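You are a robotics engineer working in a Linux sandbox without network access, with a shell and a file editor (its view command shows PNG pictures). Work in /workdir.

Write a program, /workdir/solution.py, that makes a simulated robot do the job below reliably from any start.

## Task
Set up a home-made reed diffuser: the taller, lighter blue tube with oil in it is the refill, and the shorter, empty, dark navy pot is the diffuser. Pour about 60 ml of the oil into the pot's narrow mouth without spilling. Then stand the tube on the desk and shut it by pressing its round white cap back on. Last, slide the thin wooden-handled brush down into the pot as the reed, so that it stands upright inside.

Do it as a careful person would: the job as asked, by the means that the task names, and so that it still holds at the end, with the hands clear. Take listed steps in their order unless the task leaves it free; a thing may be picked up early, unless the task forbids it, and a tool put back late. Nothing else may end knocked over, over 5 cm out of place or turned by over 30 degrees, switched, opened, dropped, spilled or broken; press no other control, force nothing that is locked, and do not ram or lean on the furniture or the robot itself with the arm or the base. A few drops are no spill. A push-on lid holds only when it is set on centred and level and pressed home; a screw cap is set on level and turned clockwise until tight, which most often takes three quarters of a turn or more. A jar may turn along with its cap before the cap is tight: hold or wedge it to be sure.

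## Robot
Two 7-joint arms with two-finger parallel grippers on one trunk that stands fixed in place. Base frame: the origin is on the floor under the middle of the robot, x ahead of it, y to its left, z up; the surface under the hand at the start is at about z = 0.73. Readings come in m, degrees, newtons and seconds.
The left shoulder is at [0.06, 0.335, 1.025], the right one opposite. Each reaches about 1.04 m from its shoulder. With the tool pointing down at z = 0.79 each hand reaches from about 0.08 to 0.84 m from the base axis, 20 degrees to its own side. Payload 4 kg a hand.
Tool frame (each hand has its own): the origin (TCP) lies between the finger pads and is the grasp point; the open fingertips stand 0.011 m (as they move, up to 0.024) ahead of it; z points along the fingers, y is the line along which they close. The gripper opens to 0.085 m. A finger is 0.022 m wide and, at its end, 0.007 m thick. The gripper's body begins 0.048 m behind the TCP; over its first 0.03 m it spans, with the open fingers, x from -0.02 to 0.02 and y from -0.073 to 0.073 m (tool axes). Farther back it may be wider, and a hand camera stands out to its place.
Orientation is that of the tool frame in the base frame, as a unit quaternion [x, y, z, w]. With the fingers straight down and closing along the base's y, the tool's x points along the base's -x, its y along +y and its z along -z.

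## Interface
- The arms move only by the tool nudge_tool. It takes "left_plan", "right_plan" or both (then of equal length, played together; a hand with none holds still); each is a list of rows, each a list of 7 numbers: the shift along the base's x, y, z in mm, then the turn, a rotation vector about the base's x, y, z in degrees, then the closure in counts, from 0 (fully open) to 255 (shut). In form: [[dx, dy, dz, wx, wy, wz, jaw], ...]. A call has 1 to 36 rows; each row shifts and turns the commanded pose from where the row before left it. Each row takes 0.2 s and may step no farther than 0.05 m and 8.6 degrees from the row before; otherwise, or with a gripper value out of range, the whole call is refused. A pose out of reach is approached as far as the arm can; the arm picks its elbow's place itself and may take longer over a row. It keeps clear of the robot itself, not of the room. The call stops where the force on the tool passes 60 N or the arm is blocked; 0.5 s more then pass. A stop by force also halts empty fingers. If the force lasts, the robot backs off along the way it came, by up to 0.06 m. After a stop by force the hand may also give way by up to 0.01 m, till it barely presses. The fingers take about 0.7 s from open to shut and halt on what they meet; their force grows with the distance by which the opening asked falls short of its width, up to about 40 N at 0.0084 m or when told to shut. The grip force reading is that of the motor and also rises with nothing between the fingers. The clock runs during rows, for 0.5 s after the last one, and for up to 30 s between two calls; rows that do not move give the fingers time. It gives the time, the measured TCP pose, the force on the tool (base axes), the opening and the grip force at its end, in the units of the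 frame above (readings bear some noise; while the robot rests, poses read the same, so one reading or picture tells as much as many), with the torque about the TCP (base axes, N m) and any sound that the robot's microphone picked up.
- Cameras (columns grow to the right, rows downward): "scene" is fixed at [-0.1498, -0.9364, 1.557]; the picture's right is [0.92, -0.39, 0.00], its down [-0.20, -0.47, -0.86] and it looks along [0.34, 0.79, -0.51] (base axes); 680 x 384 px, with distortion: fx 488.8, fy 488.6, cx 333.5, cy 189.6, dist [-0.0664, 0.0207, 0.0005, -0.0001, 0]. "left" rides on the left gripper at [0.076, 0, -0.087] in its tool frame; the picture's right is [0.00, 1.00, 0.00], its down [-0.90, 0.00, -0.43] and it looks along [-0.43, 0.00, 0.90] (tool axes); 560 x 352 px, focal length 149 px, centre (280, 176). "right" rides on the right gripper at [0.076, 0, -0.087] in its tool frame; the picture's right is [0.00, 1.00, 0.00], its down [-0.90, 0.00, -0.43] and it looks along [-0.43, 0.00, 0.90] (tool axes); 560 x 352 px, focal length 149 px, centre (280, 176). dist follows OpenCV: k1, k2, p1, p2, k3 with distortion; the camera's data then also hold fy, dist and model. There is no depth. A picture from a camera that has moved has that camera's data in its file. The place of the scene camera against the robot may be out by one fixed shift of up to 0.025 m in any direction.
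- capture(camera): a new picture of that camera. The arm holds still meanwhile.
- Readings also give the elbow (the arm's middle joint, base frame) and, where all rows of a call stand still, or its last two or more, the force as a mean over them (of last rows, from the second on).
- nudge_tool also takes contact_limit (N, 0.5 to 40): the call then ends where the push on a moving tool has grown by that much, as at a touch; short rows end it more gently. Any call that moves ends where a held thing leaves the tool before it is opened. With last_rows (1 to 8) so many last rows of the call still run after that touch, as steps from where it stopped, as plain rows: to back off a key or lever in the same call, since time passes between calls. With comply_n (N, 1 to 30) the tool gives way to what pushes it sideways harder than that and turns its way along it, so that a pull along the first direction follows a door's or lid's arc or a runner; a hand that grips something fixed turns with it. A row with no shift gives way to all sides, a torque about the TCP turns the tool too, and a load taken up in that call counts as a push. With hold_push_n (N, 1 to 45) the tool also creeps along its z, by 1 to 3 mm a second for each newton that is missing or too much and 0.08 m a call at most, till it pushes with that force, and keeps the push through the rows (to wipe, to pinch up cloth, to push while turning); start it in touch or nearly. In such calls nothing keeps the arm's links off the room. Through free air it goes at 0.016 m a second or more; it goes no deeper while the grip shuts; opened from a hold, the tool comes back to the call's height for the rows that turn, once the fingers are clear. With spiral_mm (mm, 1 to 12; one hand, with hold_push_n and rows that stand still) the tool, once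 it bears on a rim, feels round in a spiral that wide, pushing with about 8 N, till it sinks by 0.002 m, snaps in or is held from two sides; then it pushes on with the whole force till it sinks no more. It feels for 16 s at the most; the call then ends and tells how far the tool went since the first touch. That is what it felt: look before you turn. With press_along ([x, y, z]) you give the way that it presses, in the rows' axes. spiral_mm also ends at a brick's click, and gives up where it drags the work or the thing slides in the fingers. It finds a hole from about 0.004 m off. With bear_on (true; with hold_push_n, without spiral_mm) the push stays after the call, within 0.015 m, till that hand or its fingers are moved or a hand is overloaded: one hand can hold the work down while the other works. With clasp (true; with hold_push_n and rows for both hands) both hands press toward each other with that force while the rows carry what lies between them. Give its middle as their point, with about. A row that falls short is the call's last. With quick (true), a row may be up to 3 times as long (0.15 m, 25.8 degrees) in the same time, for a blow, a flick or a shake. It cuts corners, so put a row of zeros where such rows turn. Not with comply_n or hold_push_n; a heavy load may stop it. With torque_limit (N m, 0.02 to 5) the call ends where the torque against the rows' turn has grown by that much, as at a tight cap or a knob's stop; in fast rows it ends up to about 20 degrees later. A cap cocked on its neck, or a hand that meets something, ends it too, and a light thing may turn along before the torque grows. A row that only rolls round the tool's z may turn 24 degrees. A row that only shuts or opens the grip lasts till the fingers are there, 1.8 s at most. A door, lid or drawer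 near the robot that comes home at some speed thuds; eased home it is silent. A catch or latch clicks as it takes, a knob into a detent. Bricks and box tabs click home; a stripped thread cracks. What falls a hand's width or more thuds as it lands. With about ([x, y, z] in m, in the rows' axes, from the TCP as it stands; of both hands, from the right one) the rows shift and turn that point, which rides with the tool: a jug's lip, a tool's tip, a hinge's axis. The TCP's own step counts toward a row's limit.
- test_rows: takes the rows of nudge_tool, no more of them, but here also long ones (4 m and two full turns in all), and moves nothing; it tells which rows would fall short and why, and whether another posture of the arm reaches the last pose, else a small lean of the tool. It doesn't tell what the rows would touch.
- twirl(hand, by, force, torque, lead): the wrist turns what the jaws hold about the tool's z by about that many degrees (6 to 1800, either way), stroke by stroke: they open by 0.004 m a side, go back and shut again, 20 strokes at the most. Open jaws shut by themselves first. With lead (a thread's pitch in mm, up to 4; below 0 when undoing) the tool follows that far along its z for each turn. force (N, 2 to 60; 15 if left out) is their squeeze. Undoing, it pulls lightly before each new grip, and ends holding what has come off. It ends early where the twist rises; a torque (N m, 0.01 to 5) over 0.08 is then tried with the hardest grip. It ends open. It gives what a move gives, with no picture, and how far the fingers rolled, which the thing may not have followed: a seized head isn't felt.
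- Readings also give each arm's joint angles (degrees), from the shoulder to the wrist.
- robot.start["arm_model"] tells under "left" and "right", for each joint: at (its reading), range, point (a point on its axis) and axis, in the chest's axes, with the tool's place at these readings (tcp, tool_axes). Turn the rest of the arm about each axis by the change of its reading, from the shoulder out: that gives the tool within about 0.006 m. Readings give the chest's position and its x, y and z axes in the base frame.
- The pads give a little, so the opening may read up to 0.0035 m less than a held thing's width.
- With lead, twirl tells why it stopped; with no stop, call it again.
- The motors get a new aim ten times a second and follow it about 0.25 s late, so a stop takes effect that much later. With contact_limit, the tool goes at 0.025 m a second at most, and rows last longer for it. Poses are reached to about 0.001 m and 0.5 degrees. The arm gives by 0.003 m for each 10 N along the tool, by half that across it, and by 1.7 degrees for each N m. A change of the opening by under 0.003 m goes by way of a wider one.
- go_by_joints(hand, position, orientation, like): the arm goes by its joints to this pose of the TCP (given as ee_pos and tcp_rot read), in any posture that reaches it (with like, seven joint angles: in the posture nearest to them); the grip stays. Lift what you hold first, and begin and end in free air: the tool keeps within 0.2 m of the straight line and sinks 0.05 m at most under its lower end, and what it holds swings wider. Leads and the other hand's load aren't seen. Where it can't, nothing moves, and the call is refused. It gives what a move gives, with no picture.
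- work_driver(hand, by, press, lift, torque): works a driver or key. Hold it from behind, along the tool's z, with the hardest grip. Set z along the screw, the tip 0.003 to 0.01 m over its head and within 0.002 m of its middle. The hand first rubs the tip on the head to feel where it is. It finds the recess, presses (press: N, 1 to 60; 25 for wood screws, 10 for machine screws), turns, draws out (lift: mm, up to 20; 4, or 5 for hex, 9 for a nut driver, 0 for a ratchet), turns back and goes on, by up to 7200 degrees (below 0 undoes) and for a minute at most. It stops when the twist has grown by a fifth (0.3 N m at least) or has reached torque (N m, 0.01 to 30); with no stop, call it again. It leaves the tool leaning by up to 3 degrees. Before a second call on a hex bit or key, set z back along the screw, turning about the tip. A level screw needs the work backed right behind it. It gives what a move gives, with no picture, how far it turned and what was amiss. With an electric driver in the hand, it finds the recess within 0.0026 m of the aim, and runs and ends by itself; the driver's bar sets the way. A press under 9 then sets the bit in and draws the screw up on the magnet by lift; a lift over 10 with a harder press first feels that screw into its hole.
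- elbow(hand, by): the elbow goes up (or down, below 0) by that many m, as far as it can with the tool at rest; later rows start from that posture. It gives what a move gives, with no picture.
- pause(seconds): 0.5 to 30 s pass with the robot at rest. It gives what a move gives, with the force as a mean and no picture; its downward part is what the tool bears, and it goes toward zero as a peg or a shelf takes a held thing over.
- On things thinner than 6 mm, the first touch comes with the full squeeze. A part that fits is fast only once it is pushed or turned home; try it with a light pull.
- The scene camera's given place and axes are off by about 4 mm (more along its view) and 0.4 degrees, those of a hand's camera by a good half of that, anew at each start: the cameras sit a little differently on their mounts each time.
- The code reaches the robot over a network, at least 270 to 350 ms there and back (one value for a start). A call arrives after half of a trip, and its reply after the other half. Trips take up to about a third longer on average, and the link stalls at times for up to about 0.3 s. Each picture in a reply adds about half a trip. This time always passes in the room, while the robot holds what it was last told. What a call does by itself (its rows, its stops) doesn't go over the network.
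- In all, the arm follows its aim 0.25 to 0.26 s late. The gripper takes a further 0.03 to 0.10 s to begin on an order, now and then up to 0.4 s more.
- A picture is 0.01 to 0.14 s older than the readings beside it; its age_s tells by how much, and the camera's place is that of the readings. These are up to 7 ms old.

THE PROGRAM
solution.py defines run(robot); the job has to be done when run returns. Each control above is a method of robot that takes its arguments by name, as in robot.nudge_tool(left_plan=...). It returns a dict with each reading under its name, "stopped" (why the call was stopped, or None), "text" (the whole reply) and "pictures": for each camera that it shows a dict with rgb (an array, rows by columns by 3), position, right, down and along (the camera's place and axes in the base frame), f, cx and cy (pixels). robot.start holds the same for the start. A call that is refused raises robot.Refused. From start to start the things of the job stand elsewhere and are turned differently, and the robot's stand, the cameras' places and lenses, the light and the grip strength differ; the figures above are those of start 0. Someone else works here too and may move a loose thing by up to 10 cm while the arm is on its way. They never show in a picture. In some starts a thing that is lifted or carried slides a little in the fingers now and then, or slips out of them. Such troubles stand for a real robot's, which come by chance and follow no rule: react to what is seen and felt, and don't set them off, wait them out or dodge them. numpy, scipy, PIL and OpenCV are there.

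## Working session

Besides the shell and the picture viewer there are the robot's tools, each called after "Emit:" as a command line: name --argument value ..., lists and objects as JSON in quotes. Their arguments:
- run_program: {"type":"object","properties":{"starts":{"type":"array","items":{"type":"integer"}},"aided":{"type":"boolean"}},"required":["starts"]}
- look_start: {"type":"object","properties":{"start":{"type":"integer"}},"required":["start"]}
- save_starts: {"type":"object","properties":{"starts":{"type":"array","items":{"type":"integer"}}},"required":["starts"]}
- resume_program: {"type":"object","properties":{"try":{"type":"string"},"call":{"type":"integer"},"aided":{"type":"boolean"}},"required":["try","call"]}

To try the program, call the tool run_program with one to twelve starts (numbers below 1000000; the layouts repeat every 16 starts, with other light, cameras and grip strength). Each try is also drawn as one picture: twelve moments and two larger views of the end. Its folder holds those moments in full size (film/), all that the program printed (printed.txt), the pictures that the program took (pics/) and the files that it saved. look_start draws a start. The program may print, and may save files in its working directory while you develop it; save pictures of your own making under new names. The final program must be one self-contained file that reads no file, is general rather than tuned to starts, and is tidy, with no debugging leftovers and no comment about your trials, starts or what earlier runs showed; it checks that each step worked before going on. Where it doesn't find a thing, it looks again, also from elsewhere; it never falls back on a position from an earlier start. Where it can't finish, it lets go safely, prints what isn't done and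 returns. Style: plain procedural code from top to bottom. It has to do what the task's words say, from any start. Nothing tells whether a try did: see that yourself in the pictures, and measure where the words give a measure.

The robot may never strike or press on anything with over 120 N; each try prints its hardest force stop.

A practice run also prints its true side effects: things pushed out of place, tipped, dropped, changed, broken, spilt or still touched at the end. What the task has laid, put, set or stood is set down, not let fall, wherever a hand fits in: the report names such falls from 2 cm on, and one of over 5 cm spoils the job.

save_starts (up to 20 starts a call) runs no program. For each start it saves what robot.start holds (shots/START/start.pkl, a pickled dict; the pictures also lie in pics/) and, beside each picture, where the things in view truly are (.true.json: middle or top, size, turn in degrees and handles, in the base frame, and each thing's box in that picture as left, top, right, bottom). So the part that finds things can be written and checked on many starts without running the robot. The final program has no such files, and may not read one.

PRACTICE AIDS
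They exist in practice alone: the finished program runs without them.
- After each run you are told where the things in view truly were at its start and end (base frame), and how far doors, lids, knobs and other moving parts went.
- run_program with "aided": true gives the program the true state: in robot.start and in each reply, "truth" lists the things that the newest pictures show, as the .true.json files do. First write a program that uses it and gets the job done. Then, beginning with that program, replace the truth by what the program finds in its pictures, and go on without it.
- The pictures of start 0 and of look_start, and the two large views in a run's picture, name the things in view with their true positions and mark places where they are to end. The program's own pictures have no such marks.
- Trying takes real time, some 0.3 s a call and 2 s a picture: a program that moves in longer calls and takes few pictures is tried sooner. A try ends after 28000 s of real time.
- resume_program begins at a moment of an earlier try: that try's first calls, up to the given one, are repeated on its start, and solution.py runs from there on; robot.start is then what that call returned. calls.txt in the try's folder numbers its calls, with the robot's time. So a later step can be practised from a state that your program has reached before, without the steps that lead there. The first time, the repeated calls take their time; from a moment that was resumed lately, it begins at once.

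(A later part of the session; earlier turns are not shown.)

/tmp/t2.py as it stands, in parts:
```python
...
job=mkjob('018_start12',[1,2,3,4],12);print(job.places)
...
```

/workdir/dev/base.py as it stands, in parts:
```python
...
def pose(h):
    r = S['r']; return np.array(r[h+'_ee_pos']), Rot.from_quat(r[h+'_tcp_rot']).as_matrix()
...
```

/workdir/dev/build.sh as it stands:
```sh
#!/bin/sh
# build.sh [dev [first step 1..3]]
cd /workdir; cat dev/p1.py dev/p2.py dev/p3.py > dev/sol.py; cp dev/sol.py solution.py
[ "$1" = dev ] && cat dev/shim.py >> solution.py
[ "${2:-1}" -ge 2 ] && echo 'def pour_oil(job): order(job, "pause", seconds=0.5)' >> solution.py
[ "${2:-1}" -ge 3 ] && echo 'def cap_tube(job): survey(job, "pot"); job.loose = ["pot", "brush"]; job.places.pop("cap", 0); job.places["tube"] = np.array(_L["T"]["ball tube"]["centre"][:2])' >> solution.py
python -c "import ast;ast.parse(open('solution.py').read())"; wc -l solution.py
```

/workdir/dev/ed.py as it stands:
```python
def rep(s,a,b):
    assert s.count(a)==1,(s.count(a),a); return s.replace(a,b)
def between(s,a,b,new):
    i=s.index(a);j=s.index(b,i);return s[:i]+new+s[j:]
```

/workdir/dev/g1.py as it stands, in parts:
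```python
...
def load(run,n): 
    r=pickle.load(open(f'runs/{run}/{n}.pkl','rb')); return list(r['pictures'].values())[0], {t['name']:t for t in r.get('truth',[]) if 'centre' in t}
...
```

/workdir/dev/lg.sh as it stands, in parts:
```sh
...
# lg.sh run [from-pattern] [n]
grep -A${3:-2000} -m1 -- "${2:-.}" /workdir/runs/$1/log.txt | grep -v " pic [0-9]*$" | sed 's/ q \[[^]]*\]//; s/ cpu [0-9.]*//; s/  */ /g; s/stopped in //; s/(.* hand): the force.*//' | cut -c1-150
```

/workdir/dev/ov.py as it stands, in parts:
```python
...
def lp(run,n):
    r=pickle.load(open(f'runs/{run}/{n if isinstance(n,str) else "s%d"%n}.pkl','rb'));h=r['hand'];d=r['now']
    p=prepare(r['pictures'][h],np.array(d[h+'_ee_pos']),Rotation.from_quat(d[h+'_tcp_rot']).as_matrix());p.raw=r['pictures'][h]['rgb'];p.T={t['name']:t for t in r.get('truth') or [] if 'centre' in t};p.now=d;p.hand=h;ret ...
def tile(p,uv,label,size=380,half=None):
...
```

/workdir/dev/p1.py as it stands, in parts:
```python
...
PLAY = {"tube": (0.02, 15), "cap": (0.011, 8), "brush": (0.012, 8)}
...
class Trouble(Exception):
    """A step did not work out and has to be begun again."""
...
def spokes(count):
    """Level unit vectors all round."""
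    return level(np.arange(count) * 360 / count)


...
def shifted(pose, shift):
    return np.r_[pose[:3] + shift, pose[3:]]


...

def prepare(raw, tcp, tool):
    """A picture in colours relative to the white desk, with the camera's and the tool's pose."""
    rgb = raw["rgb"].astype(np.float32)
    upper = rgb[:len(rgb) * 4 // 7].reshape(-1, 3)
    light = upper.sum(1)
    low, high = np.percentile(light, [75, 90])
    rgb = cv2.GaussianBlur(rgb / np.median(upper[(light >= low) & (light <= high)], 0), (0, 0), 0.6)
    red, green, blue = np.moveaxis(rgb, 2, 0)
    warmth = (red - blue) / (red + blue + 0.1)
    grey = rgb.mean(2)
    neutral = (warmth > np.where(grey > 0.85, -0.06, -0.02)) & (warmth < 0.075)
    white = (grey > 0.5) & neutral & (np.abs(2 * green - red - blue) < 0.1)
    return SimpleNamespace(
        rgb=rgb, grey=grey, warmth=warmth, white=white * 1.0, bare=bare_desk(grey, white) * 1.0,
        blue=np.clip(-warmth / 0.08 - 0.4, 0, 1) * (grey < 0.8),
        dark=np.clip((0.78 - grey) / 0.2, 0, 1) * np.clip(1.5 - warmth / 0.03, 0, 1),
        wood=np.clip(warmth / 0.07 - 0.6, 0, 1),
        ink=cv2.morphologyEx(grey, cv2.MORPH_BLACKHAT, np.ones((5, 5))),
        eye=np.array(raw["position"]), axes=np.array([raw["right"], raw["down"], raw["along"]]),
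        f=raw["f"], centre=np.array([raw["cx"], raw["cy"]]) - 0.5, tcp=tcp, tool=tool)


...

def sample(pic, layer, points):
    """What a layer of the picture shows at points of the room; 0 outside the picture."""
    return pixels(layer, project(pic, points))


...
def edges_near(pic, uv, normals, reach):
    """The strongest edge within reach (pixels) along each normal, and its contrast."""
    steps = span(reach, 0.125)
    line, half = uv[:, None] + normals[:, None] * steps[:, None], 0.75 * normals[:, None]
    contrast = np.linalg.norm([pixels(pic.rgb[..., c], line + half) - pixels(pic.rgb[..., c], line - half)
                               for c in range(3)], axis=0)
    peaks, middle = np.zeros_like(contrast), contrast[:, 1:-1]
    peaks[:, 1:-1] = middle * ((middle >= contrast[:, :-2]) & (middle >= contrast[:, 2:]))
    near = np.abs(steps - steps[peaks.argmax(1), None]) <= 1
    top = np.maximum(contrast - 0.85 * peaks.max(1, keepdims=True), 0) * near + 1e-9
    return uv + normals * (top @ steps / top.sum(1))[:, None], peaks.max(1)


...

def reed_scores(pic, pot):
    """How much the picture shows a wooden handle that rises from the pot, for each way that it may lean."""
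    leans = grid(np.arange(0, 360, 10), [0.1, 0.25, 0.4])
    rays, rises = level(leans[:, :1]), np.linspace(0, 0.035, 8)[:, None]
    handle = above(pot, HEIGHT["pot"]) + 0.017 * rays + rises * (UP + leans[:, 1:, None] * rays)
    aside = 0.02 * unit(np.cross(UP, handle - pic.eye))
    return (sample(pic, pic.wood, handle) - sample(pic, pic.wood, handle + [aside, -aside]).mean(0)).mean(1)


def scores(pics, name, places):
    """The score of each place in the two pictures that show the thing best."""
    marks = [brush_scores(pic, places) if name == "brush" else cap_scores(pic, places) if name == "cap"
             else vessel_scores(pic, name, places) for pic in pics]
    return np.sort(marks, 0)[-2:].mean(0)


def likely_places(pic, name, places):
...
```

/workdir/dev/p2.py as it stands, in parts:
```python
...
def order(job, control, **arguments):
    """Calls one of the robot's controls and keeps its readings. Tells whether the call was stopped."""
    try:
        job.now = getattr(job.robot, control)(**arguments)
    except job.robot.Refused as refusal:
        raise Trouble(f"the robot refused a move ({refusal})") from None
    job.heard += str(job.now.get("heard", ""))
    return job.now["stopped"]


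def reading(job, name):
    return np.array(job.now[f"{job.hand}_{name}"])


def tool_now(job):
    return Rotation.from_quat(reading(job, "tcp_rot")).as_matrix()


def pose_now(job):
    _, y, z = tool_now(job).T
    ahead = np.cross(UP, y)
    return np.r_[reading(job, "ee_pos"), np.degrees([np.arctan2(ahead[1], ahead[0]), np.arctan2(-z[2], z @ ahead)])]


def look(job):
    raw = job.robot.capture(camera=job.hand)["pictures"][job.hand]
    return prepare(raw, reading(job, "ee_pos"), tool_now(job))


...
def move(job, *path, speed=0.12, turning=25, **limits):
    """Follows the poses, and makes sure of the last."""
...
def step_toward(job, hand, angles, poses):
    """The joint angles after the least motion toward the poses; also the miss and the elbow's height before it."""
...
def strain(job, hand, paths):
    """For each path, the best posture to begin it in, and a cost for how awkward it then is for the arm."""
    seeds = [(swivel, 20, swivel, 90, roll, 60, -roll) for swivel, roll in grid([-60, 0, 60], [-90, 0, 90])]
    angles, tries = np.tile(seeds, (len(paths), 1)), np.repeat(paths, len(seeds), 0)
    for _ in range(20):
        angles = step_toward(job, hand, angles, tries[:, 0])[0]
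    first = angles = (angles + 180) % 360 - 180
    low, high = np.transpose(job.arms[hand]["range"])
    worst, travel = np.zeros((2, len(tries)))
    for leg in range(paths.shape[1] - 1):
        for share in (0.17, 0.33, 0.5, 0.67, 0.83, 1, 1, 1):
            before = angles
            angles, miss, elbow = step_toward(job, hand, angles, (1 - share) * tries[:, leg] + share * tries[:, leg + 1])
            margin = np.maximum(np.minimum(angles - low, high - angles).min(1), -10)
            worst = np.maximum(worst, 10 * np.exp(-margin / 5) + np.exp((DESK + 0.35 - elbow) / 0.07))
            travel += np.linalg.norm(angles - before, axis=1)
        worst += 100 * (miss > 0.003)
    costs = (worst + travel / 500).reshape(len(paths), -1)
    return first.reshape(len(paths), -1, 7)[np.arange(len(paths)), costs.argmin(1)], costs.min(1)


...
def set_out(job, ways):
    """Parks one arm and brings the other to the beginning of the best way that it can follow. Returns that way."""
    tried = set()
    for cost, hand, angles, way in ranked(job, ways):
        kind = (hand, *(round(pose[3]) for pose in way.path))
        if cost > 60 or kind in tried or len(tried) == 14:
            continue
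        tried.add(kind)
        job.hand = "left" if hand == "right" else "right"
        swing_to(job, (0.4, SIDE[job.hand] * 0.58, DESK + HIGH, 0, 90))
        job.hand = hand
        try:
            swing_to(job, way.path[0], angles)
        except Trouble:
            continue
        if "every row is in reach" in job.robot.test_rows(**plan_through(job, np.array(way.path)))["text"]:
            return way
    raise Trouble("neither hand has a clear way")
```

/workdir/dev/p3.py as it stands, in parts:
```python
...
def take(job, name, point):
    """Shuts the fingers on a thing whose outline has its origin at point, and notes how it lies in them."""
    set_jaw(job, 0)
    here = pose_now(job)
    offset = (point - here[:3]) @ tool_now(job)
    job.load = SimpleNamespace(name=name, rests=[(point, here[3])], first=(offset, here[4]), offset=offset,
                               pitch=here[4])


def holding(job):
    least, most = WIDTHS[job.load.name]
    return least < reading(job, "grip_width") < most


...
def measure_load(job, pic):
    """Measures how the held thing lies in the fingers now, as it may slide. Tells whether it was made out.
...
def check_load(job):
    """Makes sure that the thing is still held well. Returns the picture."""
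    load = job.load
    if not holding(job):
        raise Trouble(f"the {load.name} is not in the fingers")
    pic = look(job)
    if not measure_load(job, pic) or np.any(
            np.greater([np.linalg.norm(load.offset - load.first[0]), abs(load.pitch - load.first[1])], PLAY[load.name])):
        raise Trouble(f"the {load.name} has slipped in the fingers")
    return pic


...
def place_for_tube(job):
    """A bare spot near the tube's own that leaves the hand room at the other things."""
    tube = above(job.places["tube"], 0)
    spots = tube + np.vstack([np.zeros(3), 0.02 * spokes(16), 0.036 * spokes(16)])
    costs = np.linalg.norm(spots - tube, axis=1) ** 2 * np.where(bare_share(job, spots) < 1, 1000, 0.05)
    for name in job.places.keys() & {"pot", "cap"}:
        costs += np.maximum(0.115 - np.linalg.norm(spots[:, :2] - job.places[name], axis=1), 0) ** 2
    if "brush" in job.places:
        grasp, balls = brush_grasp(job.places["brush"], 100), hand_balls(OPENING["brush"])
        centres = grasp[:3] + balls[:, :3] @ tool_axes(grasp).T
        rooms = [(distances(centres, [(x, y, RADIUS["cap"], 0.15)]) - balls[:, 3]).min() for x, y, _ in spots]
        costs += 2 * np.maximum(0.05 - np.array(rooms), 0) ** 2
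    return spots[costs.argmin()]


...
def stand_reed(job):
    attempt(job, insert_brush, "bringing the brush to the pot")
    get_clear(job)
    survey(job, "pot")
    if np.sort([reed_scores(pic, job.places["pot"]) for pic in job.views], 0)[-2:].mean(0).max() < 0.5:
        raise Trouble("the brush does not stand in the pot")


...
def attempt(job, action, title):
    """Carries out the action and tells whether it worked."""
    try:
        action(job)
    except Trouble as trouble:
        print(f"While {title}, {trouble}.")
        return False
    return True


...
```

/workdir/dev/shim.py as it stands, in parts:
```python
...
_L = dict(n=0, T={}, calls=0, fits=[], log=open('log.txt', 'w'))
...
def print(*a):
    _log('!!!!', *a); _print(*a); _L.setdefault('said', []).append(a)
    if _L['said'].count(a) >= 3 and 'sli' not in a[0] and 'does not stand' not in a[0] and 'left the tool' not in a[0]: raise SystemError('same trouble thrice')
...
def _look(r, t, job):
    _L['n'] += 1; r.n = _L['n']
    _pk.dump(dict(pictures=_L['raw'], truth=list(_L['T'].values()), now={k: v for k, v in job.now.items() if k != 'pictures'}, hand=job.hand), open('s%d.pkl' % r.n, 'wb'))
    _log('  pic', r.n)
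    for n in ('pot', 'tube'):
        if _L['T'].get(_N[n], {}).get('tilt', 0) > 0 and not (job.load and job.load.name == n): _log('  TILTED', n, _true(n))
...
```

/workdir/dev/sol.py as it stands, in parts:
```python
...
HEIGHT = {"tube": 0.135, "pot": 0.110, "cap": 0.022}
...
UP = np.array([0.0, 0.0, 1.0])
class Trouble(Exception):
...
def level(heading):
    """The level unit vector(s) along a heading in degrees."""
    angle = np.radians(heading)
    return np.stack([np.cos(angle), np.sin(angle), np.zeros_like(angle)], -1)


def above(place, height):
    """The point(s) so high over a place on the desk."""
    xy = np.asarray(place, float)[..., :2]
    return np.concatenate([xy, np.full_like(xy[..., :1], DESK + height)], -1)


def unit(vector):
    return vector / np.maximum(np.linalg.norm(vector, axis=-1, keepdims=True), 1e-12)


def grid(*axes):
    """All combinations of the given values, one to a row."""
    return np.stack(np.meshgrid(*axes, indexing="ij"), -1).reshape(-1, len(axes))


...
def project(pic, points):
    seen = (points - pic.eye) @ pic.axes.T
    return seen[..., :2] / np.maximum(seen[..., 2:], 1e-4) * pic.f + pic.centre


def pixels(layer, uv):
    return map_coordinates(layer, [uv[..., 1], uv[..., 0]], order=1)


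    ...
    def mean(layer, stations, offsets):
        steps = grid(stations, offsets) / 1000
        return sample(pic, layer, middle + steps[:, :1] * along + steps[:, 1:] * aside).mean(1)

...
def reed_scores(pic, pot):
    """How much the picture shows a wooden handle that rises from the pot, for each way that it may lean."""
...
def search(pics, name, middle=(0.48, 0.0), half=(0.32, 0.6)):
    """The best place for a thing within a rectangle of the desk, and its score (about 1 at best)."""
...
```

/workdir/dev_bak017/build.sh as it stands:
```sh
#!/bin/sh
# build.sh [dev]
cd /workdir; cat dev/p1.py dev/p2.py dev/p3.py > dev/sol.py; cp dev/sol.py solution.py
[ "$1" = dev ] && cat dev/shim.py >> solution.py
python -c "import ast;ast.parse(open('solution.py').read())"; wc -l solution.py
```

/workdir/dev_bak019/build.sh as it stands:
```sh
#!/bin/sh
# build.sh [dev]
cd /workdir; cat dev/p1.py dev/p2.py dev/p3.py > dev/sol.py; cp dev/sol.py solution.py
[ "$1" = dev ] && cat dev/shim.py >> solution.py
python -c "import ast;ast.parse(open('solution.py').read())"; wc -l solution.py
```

View /workdir/dev/v.png

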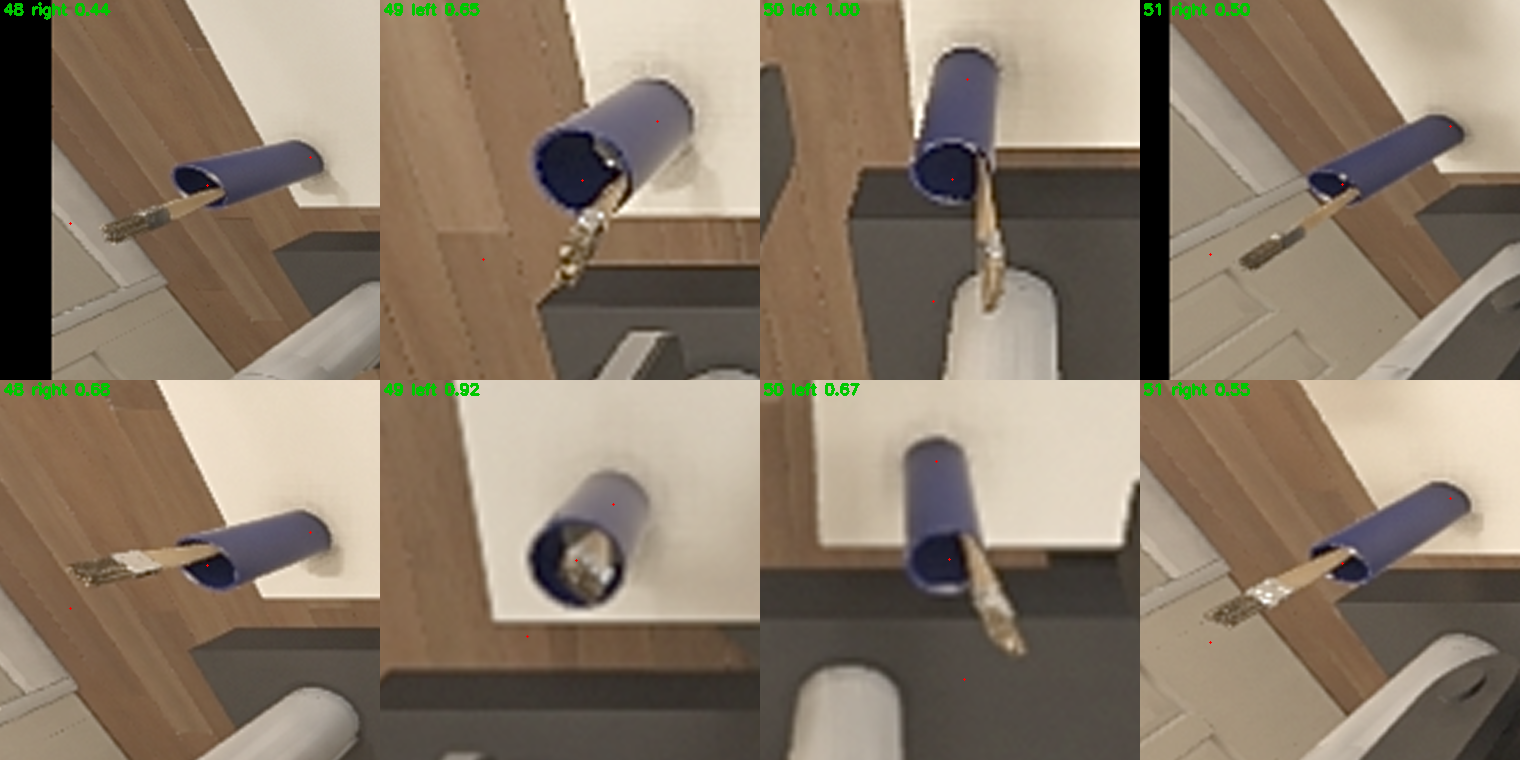

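```bash
cd /workdir && cat > dev/t30.py <<'EOF'
import sys,glob,re; sys.path.insert(0,'dev')
from ov import *
from multiprocessing import Pool
def new(pic,pot,k=.12,w=.016,rad=(0.017,)):
    leans = grid(np.arange(0, 360, 10), [0.1, 0.25, 0.4],rad)
    rays, rises = level(leans[:, :1]), np.linspace(0, 0.035, 8)[:, None]
    handle = above(pot, HEIGHT["pot"]) + leans[:,2:,None] * rays + rises * (UP + leans[:, 1:2, None] * rays)
    aside = w * unit(np.cross(UP, handle - pic.eye))
    uv=project(pic,handle+[0*aside,aside,-aside])
    c=np.stack([pixels(pic.rgb[...,i],uv) for i in range(3)],-1)
    d=np.linalg.norm(c[1:]-c[0],axis=-1).min(0)
    return (pixels(pic.wood,uv[0])*np.tanh(d/k)).mean(1)
FS=[reed_scores,new,lambda p,q:new(p,q,.2),lambda p,q:new(p,q,.12,.02),lambda p,q:new(p,q,.12,.016,(.011,.019)),lambda p,q:(new(p,q)+reed_scores(p,q))/2]
def one(a):
    run,ns,pot=a
    P=[lp(run,n) for n in ns];T={}
    for p in P: T.update(p.T)
    return T['dusting brush']['centre'][2]>.8,[np.sort([f(p,pot) for p in P],0)[-2:].mean(0).max() for f in FS],run
if __name__=='__main__':
    J=[]
    for d in sorted(glob.glob('runs/02[125]_start*')):
        run=d.split('/')[1];L=open(d+'/log.txt').read().split('\n');last=0
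        for i,l in enumerate(L):
            m=re.match(r'  pic (\d+)',l)
            if m: last=int(m[1])
            m=re.search(r'search pot \[([^]]*)\]',l)
            if m: J.append((run,list(range(last-3,last+1)),np.array(m[1].split(),float)/1000))
    with Pool(3) as P: O=P.map(one,J)
    np.set_printoptions(precision=2)
    for k in (True,False):
        S=np.sort([o[1] for o in O if o[0]==k],0);print(k,len(S));print(S[:3] if k else S[-3:]);print(np.median(S,0))
EOF
time python dev/t30.py
```

```text
True 27
[[0.55 0.74 0.7  0.74 0.87 0.64]
 [0.65 0.82 0.77 0.82 0.93 0.71]
 [0.65 0.82 0.77 0.83 0.93 0.72]]
[0.94 0.97 0.93 0.95 0.99 0.96]
False 121
[[0.51 0.56 0.53 0.56 0.53 0.53]
 [0.52 0.56 0.54 0.56 0.53 0.54]
 [0.52 0.56 0.55 0.56 0.55 0.54]]
[0.16 0.22 0.16 0.25 0.25 0.17]
real	0m9.766s
user	0m17.392s
sys	0m1.669s
```

```bash
cd /workdir && sed -i 's/,0)\[-2:\].mean/,0)[-3:].mean/' dev/t30.py && python dev/t30.py
```

```text
True 27
[[0.48 0.68 0.63 0.68 0.79 0.63]
 [0.54 0.78 0.69 0.76 0.86 0.64]
 [0.55 0.78 0.72 0.8  0.87 0.65]]
[0.84 0.91 0.87 0.89 0.93 0.86]
False 121
[[0.34 0.37 0.36 0.37 0.35 0.35]
 [0.34 0.37 0.36 0.37 0.36 0.36]
 [0.35 0.38 0.37 0.37 0.37 0.36]]
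[0.11 0.17 0.12 0.19 0.19 0.11]
```

```bash
cd /workdir && mkdir -p dev_bak025 && cp dev/p?.py dev_bak025/ && cat > dev/e27.py <<'EOF'
import sys; sys.path.insert(0,'dev')
from ed import *
s=open('dev/p1.py').read()
s=between(s,'def reed_scores','def scores(','''def reed_scores(pic, pot):
    """How much the picture shows a wooden handle that rises from the pot, for each way that it may lean."""
    headings, slopes, offsets = grid(np.arange(0, 360, 10), [0.1, 0.25, 0.4], [0.011, 0.019]).T[..., None]
    rays, rises = level(headings), np.linspace(0, 0.035, 8)[:, None]
    handle = above(pot, HEIGHT["pot"]) + offsets[..., None] * rays + rises * (UP + slopes[..., None] * rays)
    aside = 0.016 * unit(np.cross(UP, handle - pic.eye))
    uv, flanks = project(pic, handle), project(pic, handle + [aside, -aside])
    return (pixels(pic.wood, uv) * np.tanh(contrasts(pic, uv, flanks).min(0) / 0.12)).mean(1)


def reed_stands(pics, pot):
    """Whether three pictures agree that the brush stands in the pot."""
    return np.sort([reed_scores(pic, pot) for pic in pics], 0)[-3:].mean(0).max() > 0.58


''')
s=rep(s,'''def sample(pic, layer, points):''','''def contrasts(pic, uv, other):
    """How much the colours differ between the pixels."""
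    return np.linalg.norm([pixels(pic.rgb[..., c], uv) - pixels(pic.rgb[..., c], other) for c in range(3)], axis=0)


def sample(pic, layer, points):''')
s=rep(s,'''    contrast = np.linalg.norm([pixels(pic.rgb[..., c], line + half) - pixels(pic.rgb[..., c], line - half)
                               for c in range(3)], axis=0)
''','''    contrast = contrasts(pic, line + half, line - half)
''')
open('dev/p1.py','w').write(s)

s=open('dev/p2.py').read()
s=rep(s,'''    try:
        job.now = getattr(job.robot, control)(**arguments)
    except job.robot.Refused as refusal:
        raise Trouble(f"the robot refused a move ({refusal})") from None
''','''    job.now = getattr(job.robot, control)(**arguments)
''')
s=rep(s,'        except Trouble:\n            continue','        except (Trouble, job.robot.Refused):\n            continue')
s=rep(s,'''            before = angles
            angles, miss, elbow = step_toward(job, hand, angles, (1 - share) * tries[:, leg] + share * tries[:, leg + 1])
''','''            before, poses = angles, (1 - share) * tries[:, leg] + share * tries[:, leg + 1]
            angles, miss, elbow = step_toward(job, hand, angles, poses)
''')
open('dev/p2.py','w').write(s)

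s=open('dev/p3.py').read()
s=rep(s,'''    if np.sort([reed_scores(pic, job.places["pot"]) for pic in job.views], 0)[-2:].mean(0).max() < 0.5:''','''    if not reed_stands(job.views, job.places["pot"]):''')
s=rep(s,'''                               pitch=here[4])
''','''                               pitch=here[4])
    if not holding(job):
        raise Trouble(f"the fingers missed the {name}")
''')
s=rep(s,'''    if not measure_load(job, pic) or np.any(
            np.greater([np.linalg.norm(load.offset - load.first[0]), abs(load.pitch - load.first[1])], PLAY[load.name])):
''','''    made_out = measure_load(job, pic)
    slip = np.linalg.norm(load.offset - load.first[0]), abs(load.pitch - load.first[1])
    if not made_out or np.any(np.greater(slip, PLAY[load.name])):
''')
s=rep(s,'''    except Trouble as trouble:
        print(f"While {title}, {trouble}.")''','''    except (Trouble, job.robot.Refused) as trouble:
        print(f"While {title}: {trouble}.")''')
s=rep(s,'0.036 * spokes(16)])','0.034 * spokes(16)])')
open('dev/p3.py','w').write(s)
EOF
python dev/e27.py && dev/build.sh && awk 'length>120{print FILENAME": "FNR": "length}' solution.py; python -m pyflakes solution.py 2>&1 | head; python - <<'EOF'
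import ast,re
src=open('/workdir/solution.py').read();t=ast.parse(src)
names=[n.name for n in t.body if isinstance(n,(ast.FunctionDef,ast.ClassDef))]+[x.id for n in t.body if isinstance(n,ast.Assign) for x in n.targets]
print([n for n in names if len(re.findall(r'\b'+n+r'\b',src))<2])
for f in ast.walk(t):
    if isinstance(f,ast.FunctionDef):
        st={n.id for n in ast.walk(f) if isinstance(n,ast.Name) and isinstance(n.ctx,ast.Store)}|{a.arg for a in f.args.args};ld={n.id for n in ast.walk(f) if isinstance(n,ast.Name) and isinstance(n.ctx,ast.Load)}
        if st-ld-{'_'}: print(f.name,st-ld)
for a in 'rgb grey warmth white bare blue dark wood ink eye axes f centre tcp tool'.split(): print(a,len(re.findall(r'pic\.'+a+r'\b',src)),end='; ')
EOF
```

```text
1212 solution.py
python3.13: No module named pyflakes
['run']
rgb 4; grey 4; warmth 1; white 5; bare 2; blue 4; dark 2; wood 10; ink 2; eye 4; axes 1; f 1; centre 2; tcp 0; tool 4; 
```

```bash
cd /workdir && python - <<'EOF'
import sys; sys.path.insert(0,'dev')
from ed import *
def ed(f,*pairs):
    s=open(f).read()
    for a,b in pairs: s=rep(s,a,b)
    open(f,'w').write(s)
ed('dev/p1.py',('def prepare(raw, tcp, tool):','def prepare(raw, tool):'),("with the camera's and the tool's pose.","with the camera's pose and the tool's axes."),(' tcp=tcp, tool=tool)',' tool=tool)'))
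ed('dev/p2.py',('''    raw = job.robot.capture(camera=job.hand)["pictures"][job.hand]
    return prepare(raw, reading(job, "ee_pos"), tool_now(job))''','''    return prepare(job.robot.capture(camera=job.hand)["pictures"][job.hand], tool_now(job))'''))
ed('dev/ov.py',("np.array(d[h+'_ee_pos']),Rotation.from_quat(d[h+'_tcp_rot']).as_matrix());","Rotation.from_quat(d[h+'_tcp_rot']).as_matrix());p.tcp=np.array(d[h+'_ee_pos']);"))
ed('dev/shim.py',("r.n = _L['n']","r.n = _L['n']; r.tcp = reading(job, 'ee_pos')"))
EOF
dev/build.sh dev 2; cat >> solution.py <<'EOF'
_press = press_cap
def press_cap(job, rim, heading):
    _L['pc'] = _L.get('pc', 0) + 1
    if _L['pc'] == 1: move(job, shifted(pose_now(job), 0.03 * UP))
    else: _press(job, rim, heading)
    job.heard = ""
EOF
grep -n "go_by" runs/025_start40/log.txt | sed -n 6,8p | cut -c1-80; sed -n 1,3p runs/025_start40/calls.txt | cut -c1-150; grep -n "go_by" runs/025_start40/calls.txt | sed -n 7,8p | cut -c1-100
```

```text
1266 solution.py
16:  c10 t41 go_by r [ 469.9 -116.4 1099.7  104.7   60. ] w85.2 F [-0.3, -0.8, 0
128:  c54 t151 go_by r [ 360.4 -169.5 1099.9    0.1   90. ] w85.1 F [-1.0, 0.2, 
130:  c56 t156 go_by l [ 360.2  170.  1099.7    0.1   90. ] w85.3 F [0.4, 0.2, -
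1 9.5 s go_by_joints
2 9.9 s capture
3 20.0 s go_by_joints
54:54 150.7 s go_by_joints
56:56 155.6 s go_by_joints
```

Emit:
resume_program --try "025_start40" --call 53 --aided true

```text
start 40: the program ran to its end; ended at 476 s after 138 calls; force stops 0; side effects: none; picture: runs/026_start40/film.png
truly, at the start (base frame, m): ball tube middle [0.457, -0.074, 0.797], turned 124.0 degrees; brush pot middle [0.409, 0.01, 0.785], turned 139.0 degrees; dusting brush middle [0.4, -0.222, 0.734], turned -180.0 degrees; sponge middle [0.545, 0.13, 0.746]; ball tube cap middle [0.35, -0.15, 0.741], turned 180.0 degrees; mug middle [0.57, 0.3, 0.777], turned -140.0 degrees; table tennis ball middle [0.585, -0.18, 0.754], turned 179.0 degrees; table tennis ball middle [0.57, -0.115, 0.754], turned -15.0 degrees; plastic tub middle [0.817, 0.012, 0.956], turned 180.0 degrees; table tennis ball middle [0.598, -0.07, 0.754], turned -112.0 degrees; usb stick middle [0.586, -0.325, 0.734], turned -110.0 degrees; cracked ball middle [0.646, -0.197, 0.751], turned -83.0 degrees; table tennis ball middle [0.65, -0.065, 0.754], turned 151.0 degrees; ball tray middle [0.61, -0.13, 0.746], turned 180.0 degrees; table tennis ball middle [0.64, -0.125, 0.754], turned 82.0 degrees
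truly, at the end (base frame, m): ball tube middle [0.492, -0.058, 0.797], turned 127.0 degrees; brush pot middle [0.409, 0.01, 0.785], turned 139.0 degrees; dusting brush middle [0.391, 0.003, 0.833], turned 111.0 degrees; brush pot top [0.409, 0.01, 0.736], turned 139.0 degrees; mug middle [0.57, 0.3, 0.777], turned -140.0 degrees; ball tube cap middle [0.492, -0.058, 0.868], turned 180.0 degrees; table tennis ball middle [0.585, -0.18, 0.754], turned 179.0 degrees; usb stick middle [0.586, -0.325, 0.734], turned -110.0 degrees; cracked ball middle [0.646, -0.197, 0.751], turned -83.0 degrees; sponge middle [0.545, 0.13, 0.746]; table tennis ball middle [0.57, -0.115, 0.754], turned -15.0 degrees; table tennis ball middle [0.64, -0.125, 0.754], turned 82.0 degrees; ball tray middle [0.61, -0.13, 0.746], turned 180.0 degrees; table tennis ball middle [0.598, -0.07, 0.754], turned -112.0 degrees; table tennis ball middle [0.65, -0.065, 0.754], turned 151.0 degrees
While capping the tube: the cap does not hold.
```

```bash
cd /workdir && grep -B3 -A12 "pause" runs/026_start40/log.txt | grep -v " pic [0-9]*$\|go_by\|search" | sed 's/ q \[[^]]*\]//; s/ cpu [0-9.]*//; s/  */ /g' | cut -c1-150; dev/build.sh; cp solution.py dev/final_v1.py; tail -5 solution.py; grep -c "truth\|open(" solution.py
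```

```text
 c1 t145 pause r [ 502.1 -102.2 1100.1 104.9 59.7] w85.2 F [0.01, -0.11, -0.05] 
 c2 t146 nudge r [ 509.4 -129.3 1100.2 104.9 59.7] w85.2 F [-0.2, 0.0, -0.3] 
 c3 t148 nudge r [ 509.4 -129.1 1100.4 104.9 59.7] w85.2 F [-0.06, 0.19, -0.09] 
--
 c34 t222 nudge l [491.8 -57. 882.2 -0. 89.8] w75.5 F [0.8, 0.3, -0.4] 
 c35 t224 nudge l [491.8 -57. 882.5 -0. 89.8] w55.3 F [0.04, -0.03, -0.13] 
 c36 t226 nudge l [492.4 -56.2 889. -0. 89.8] w55.3 F [0.0, 0.1, -0.3] 
 c37 t230 pause l [492.5 -56.2 888.8 -0. 89.8] w55.3 F [0.01, -0.02, -0.03] 
!!!! While capping the tube: the cap does not hold.
 fit5 pic9 [ 1. -0.1 0.4 0.5] sup 0.92
 load cap [ 0.5 -1.4 3. ] pitch 89.4 slid 3.5 tilt 0.4 at [493. -54.9 885.8] TRUE [0.492, -0.056, 0.876] tilt 0
 c39 t232 nudge l [492.4 -55.6 923.7 -0. 89.8] w55.3 F [0.9, -0.6, -0.7] 
 c40 t236 nudge l [ 350.6 -150.6 926.1 -0. 89.8] w55.3 F [-0.2, 0.8, -0.2] 
 c41 t244 nudge l [ 350.9 -151.9 768.3 -0. 89.8] w55.3 F [0.4, 0.3, -0.3] 
 c42 t248 nudge l [ 350.3 -151.5 754.2 -0. 89.8] w55.3 F [0.4, -0.3, 0.9] STOP stopped in row 12 (left hand): the force on the tool changed by as much
 fit6 pic10 [-0.2 -0. -0.4 0.9] sup 0.89
 load cap [ 0.3 -1.3 3.4] pitch 88.5 slid 3.4 tilt 1.3 at [ 350.6 -150.2 750.8] TRUE [0.35, -0.152, 0.741] tilt 0
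 c44 t250 nudge l [ 350.3 -151.6 754.3 -0. 89.8] w75.4 F [0.0, 0.1, -0.15] 
--
 c83 t343 nudge l [489.4 -54.6 879.2 0.1 89.8] w75.2 F [-0.7, 0.3, 0.1] 
 c84 t345 nudge l [489.4 -54.9 879.6 0.1 89.8] w55.3 F [-0.1, -0.28, 0.25] 
 c85 t346 nudge l [490.4 -56.9 884.8 0. 89.8] w55.3 F [-0.4, 0.8, -0.8] 
 c86 t350 pause l [490.6 -56.9 885. 0.1 89.8] w55.3 F [0.01, 0.04, -1.44] 
 c87 t353 nudge l [490.2 -56. 879.6 0.1 89.8] w55.3 F [0.4, 1.1, 0.0] STOP stopped in row 8 (left hand): the force on the tool changed by as much as w
 c88 t355 nudge l [490.2 -55.9 879.6 0.1 89.8] w75.1 F [0.11, -0.26, -0.11] 
 c89 t357 nudge l [491.3 -56.1 934.2 0.1 89.8] w75.1 F [0.3, 0.1, -0.1] 
 c90 t360 nudge l [ 489.3 -55.7 1101.1 0. 89.8] w75.1 F [-0.2, -0.7, -0.3] 
 c91 t361 nudge l [ 489.3 -55.6 1101.2 0.1 89.8] w85.2 F [0.12, 0.0, 0.07] 
1211 solution.py
            if done:
                break
        else:
            print("Not done:", "; ".join(title for _, title in steps[index:]))
            return
0
```

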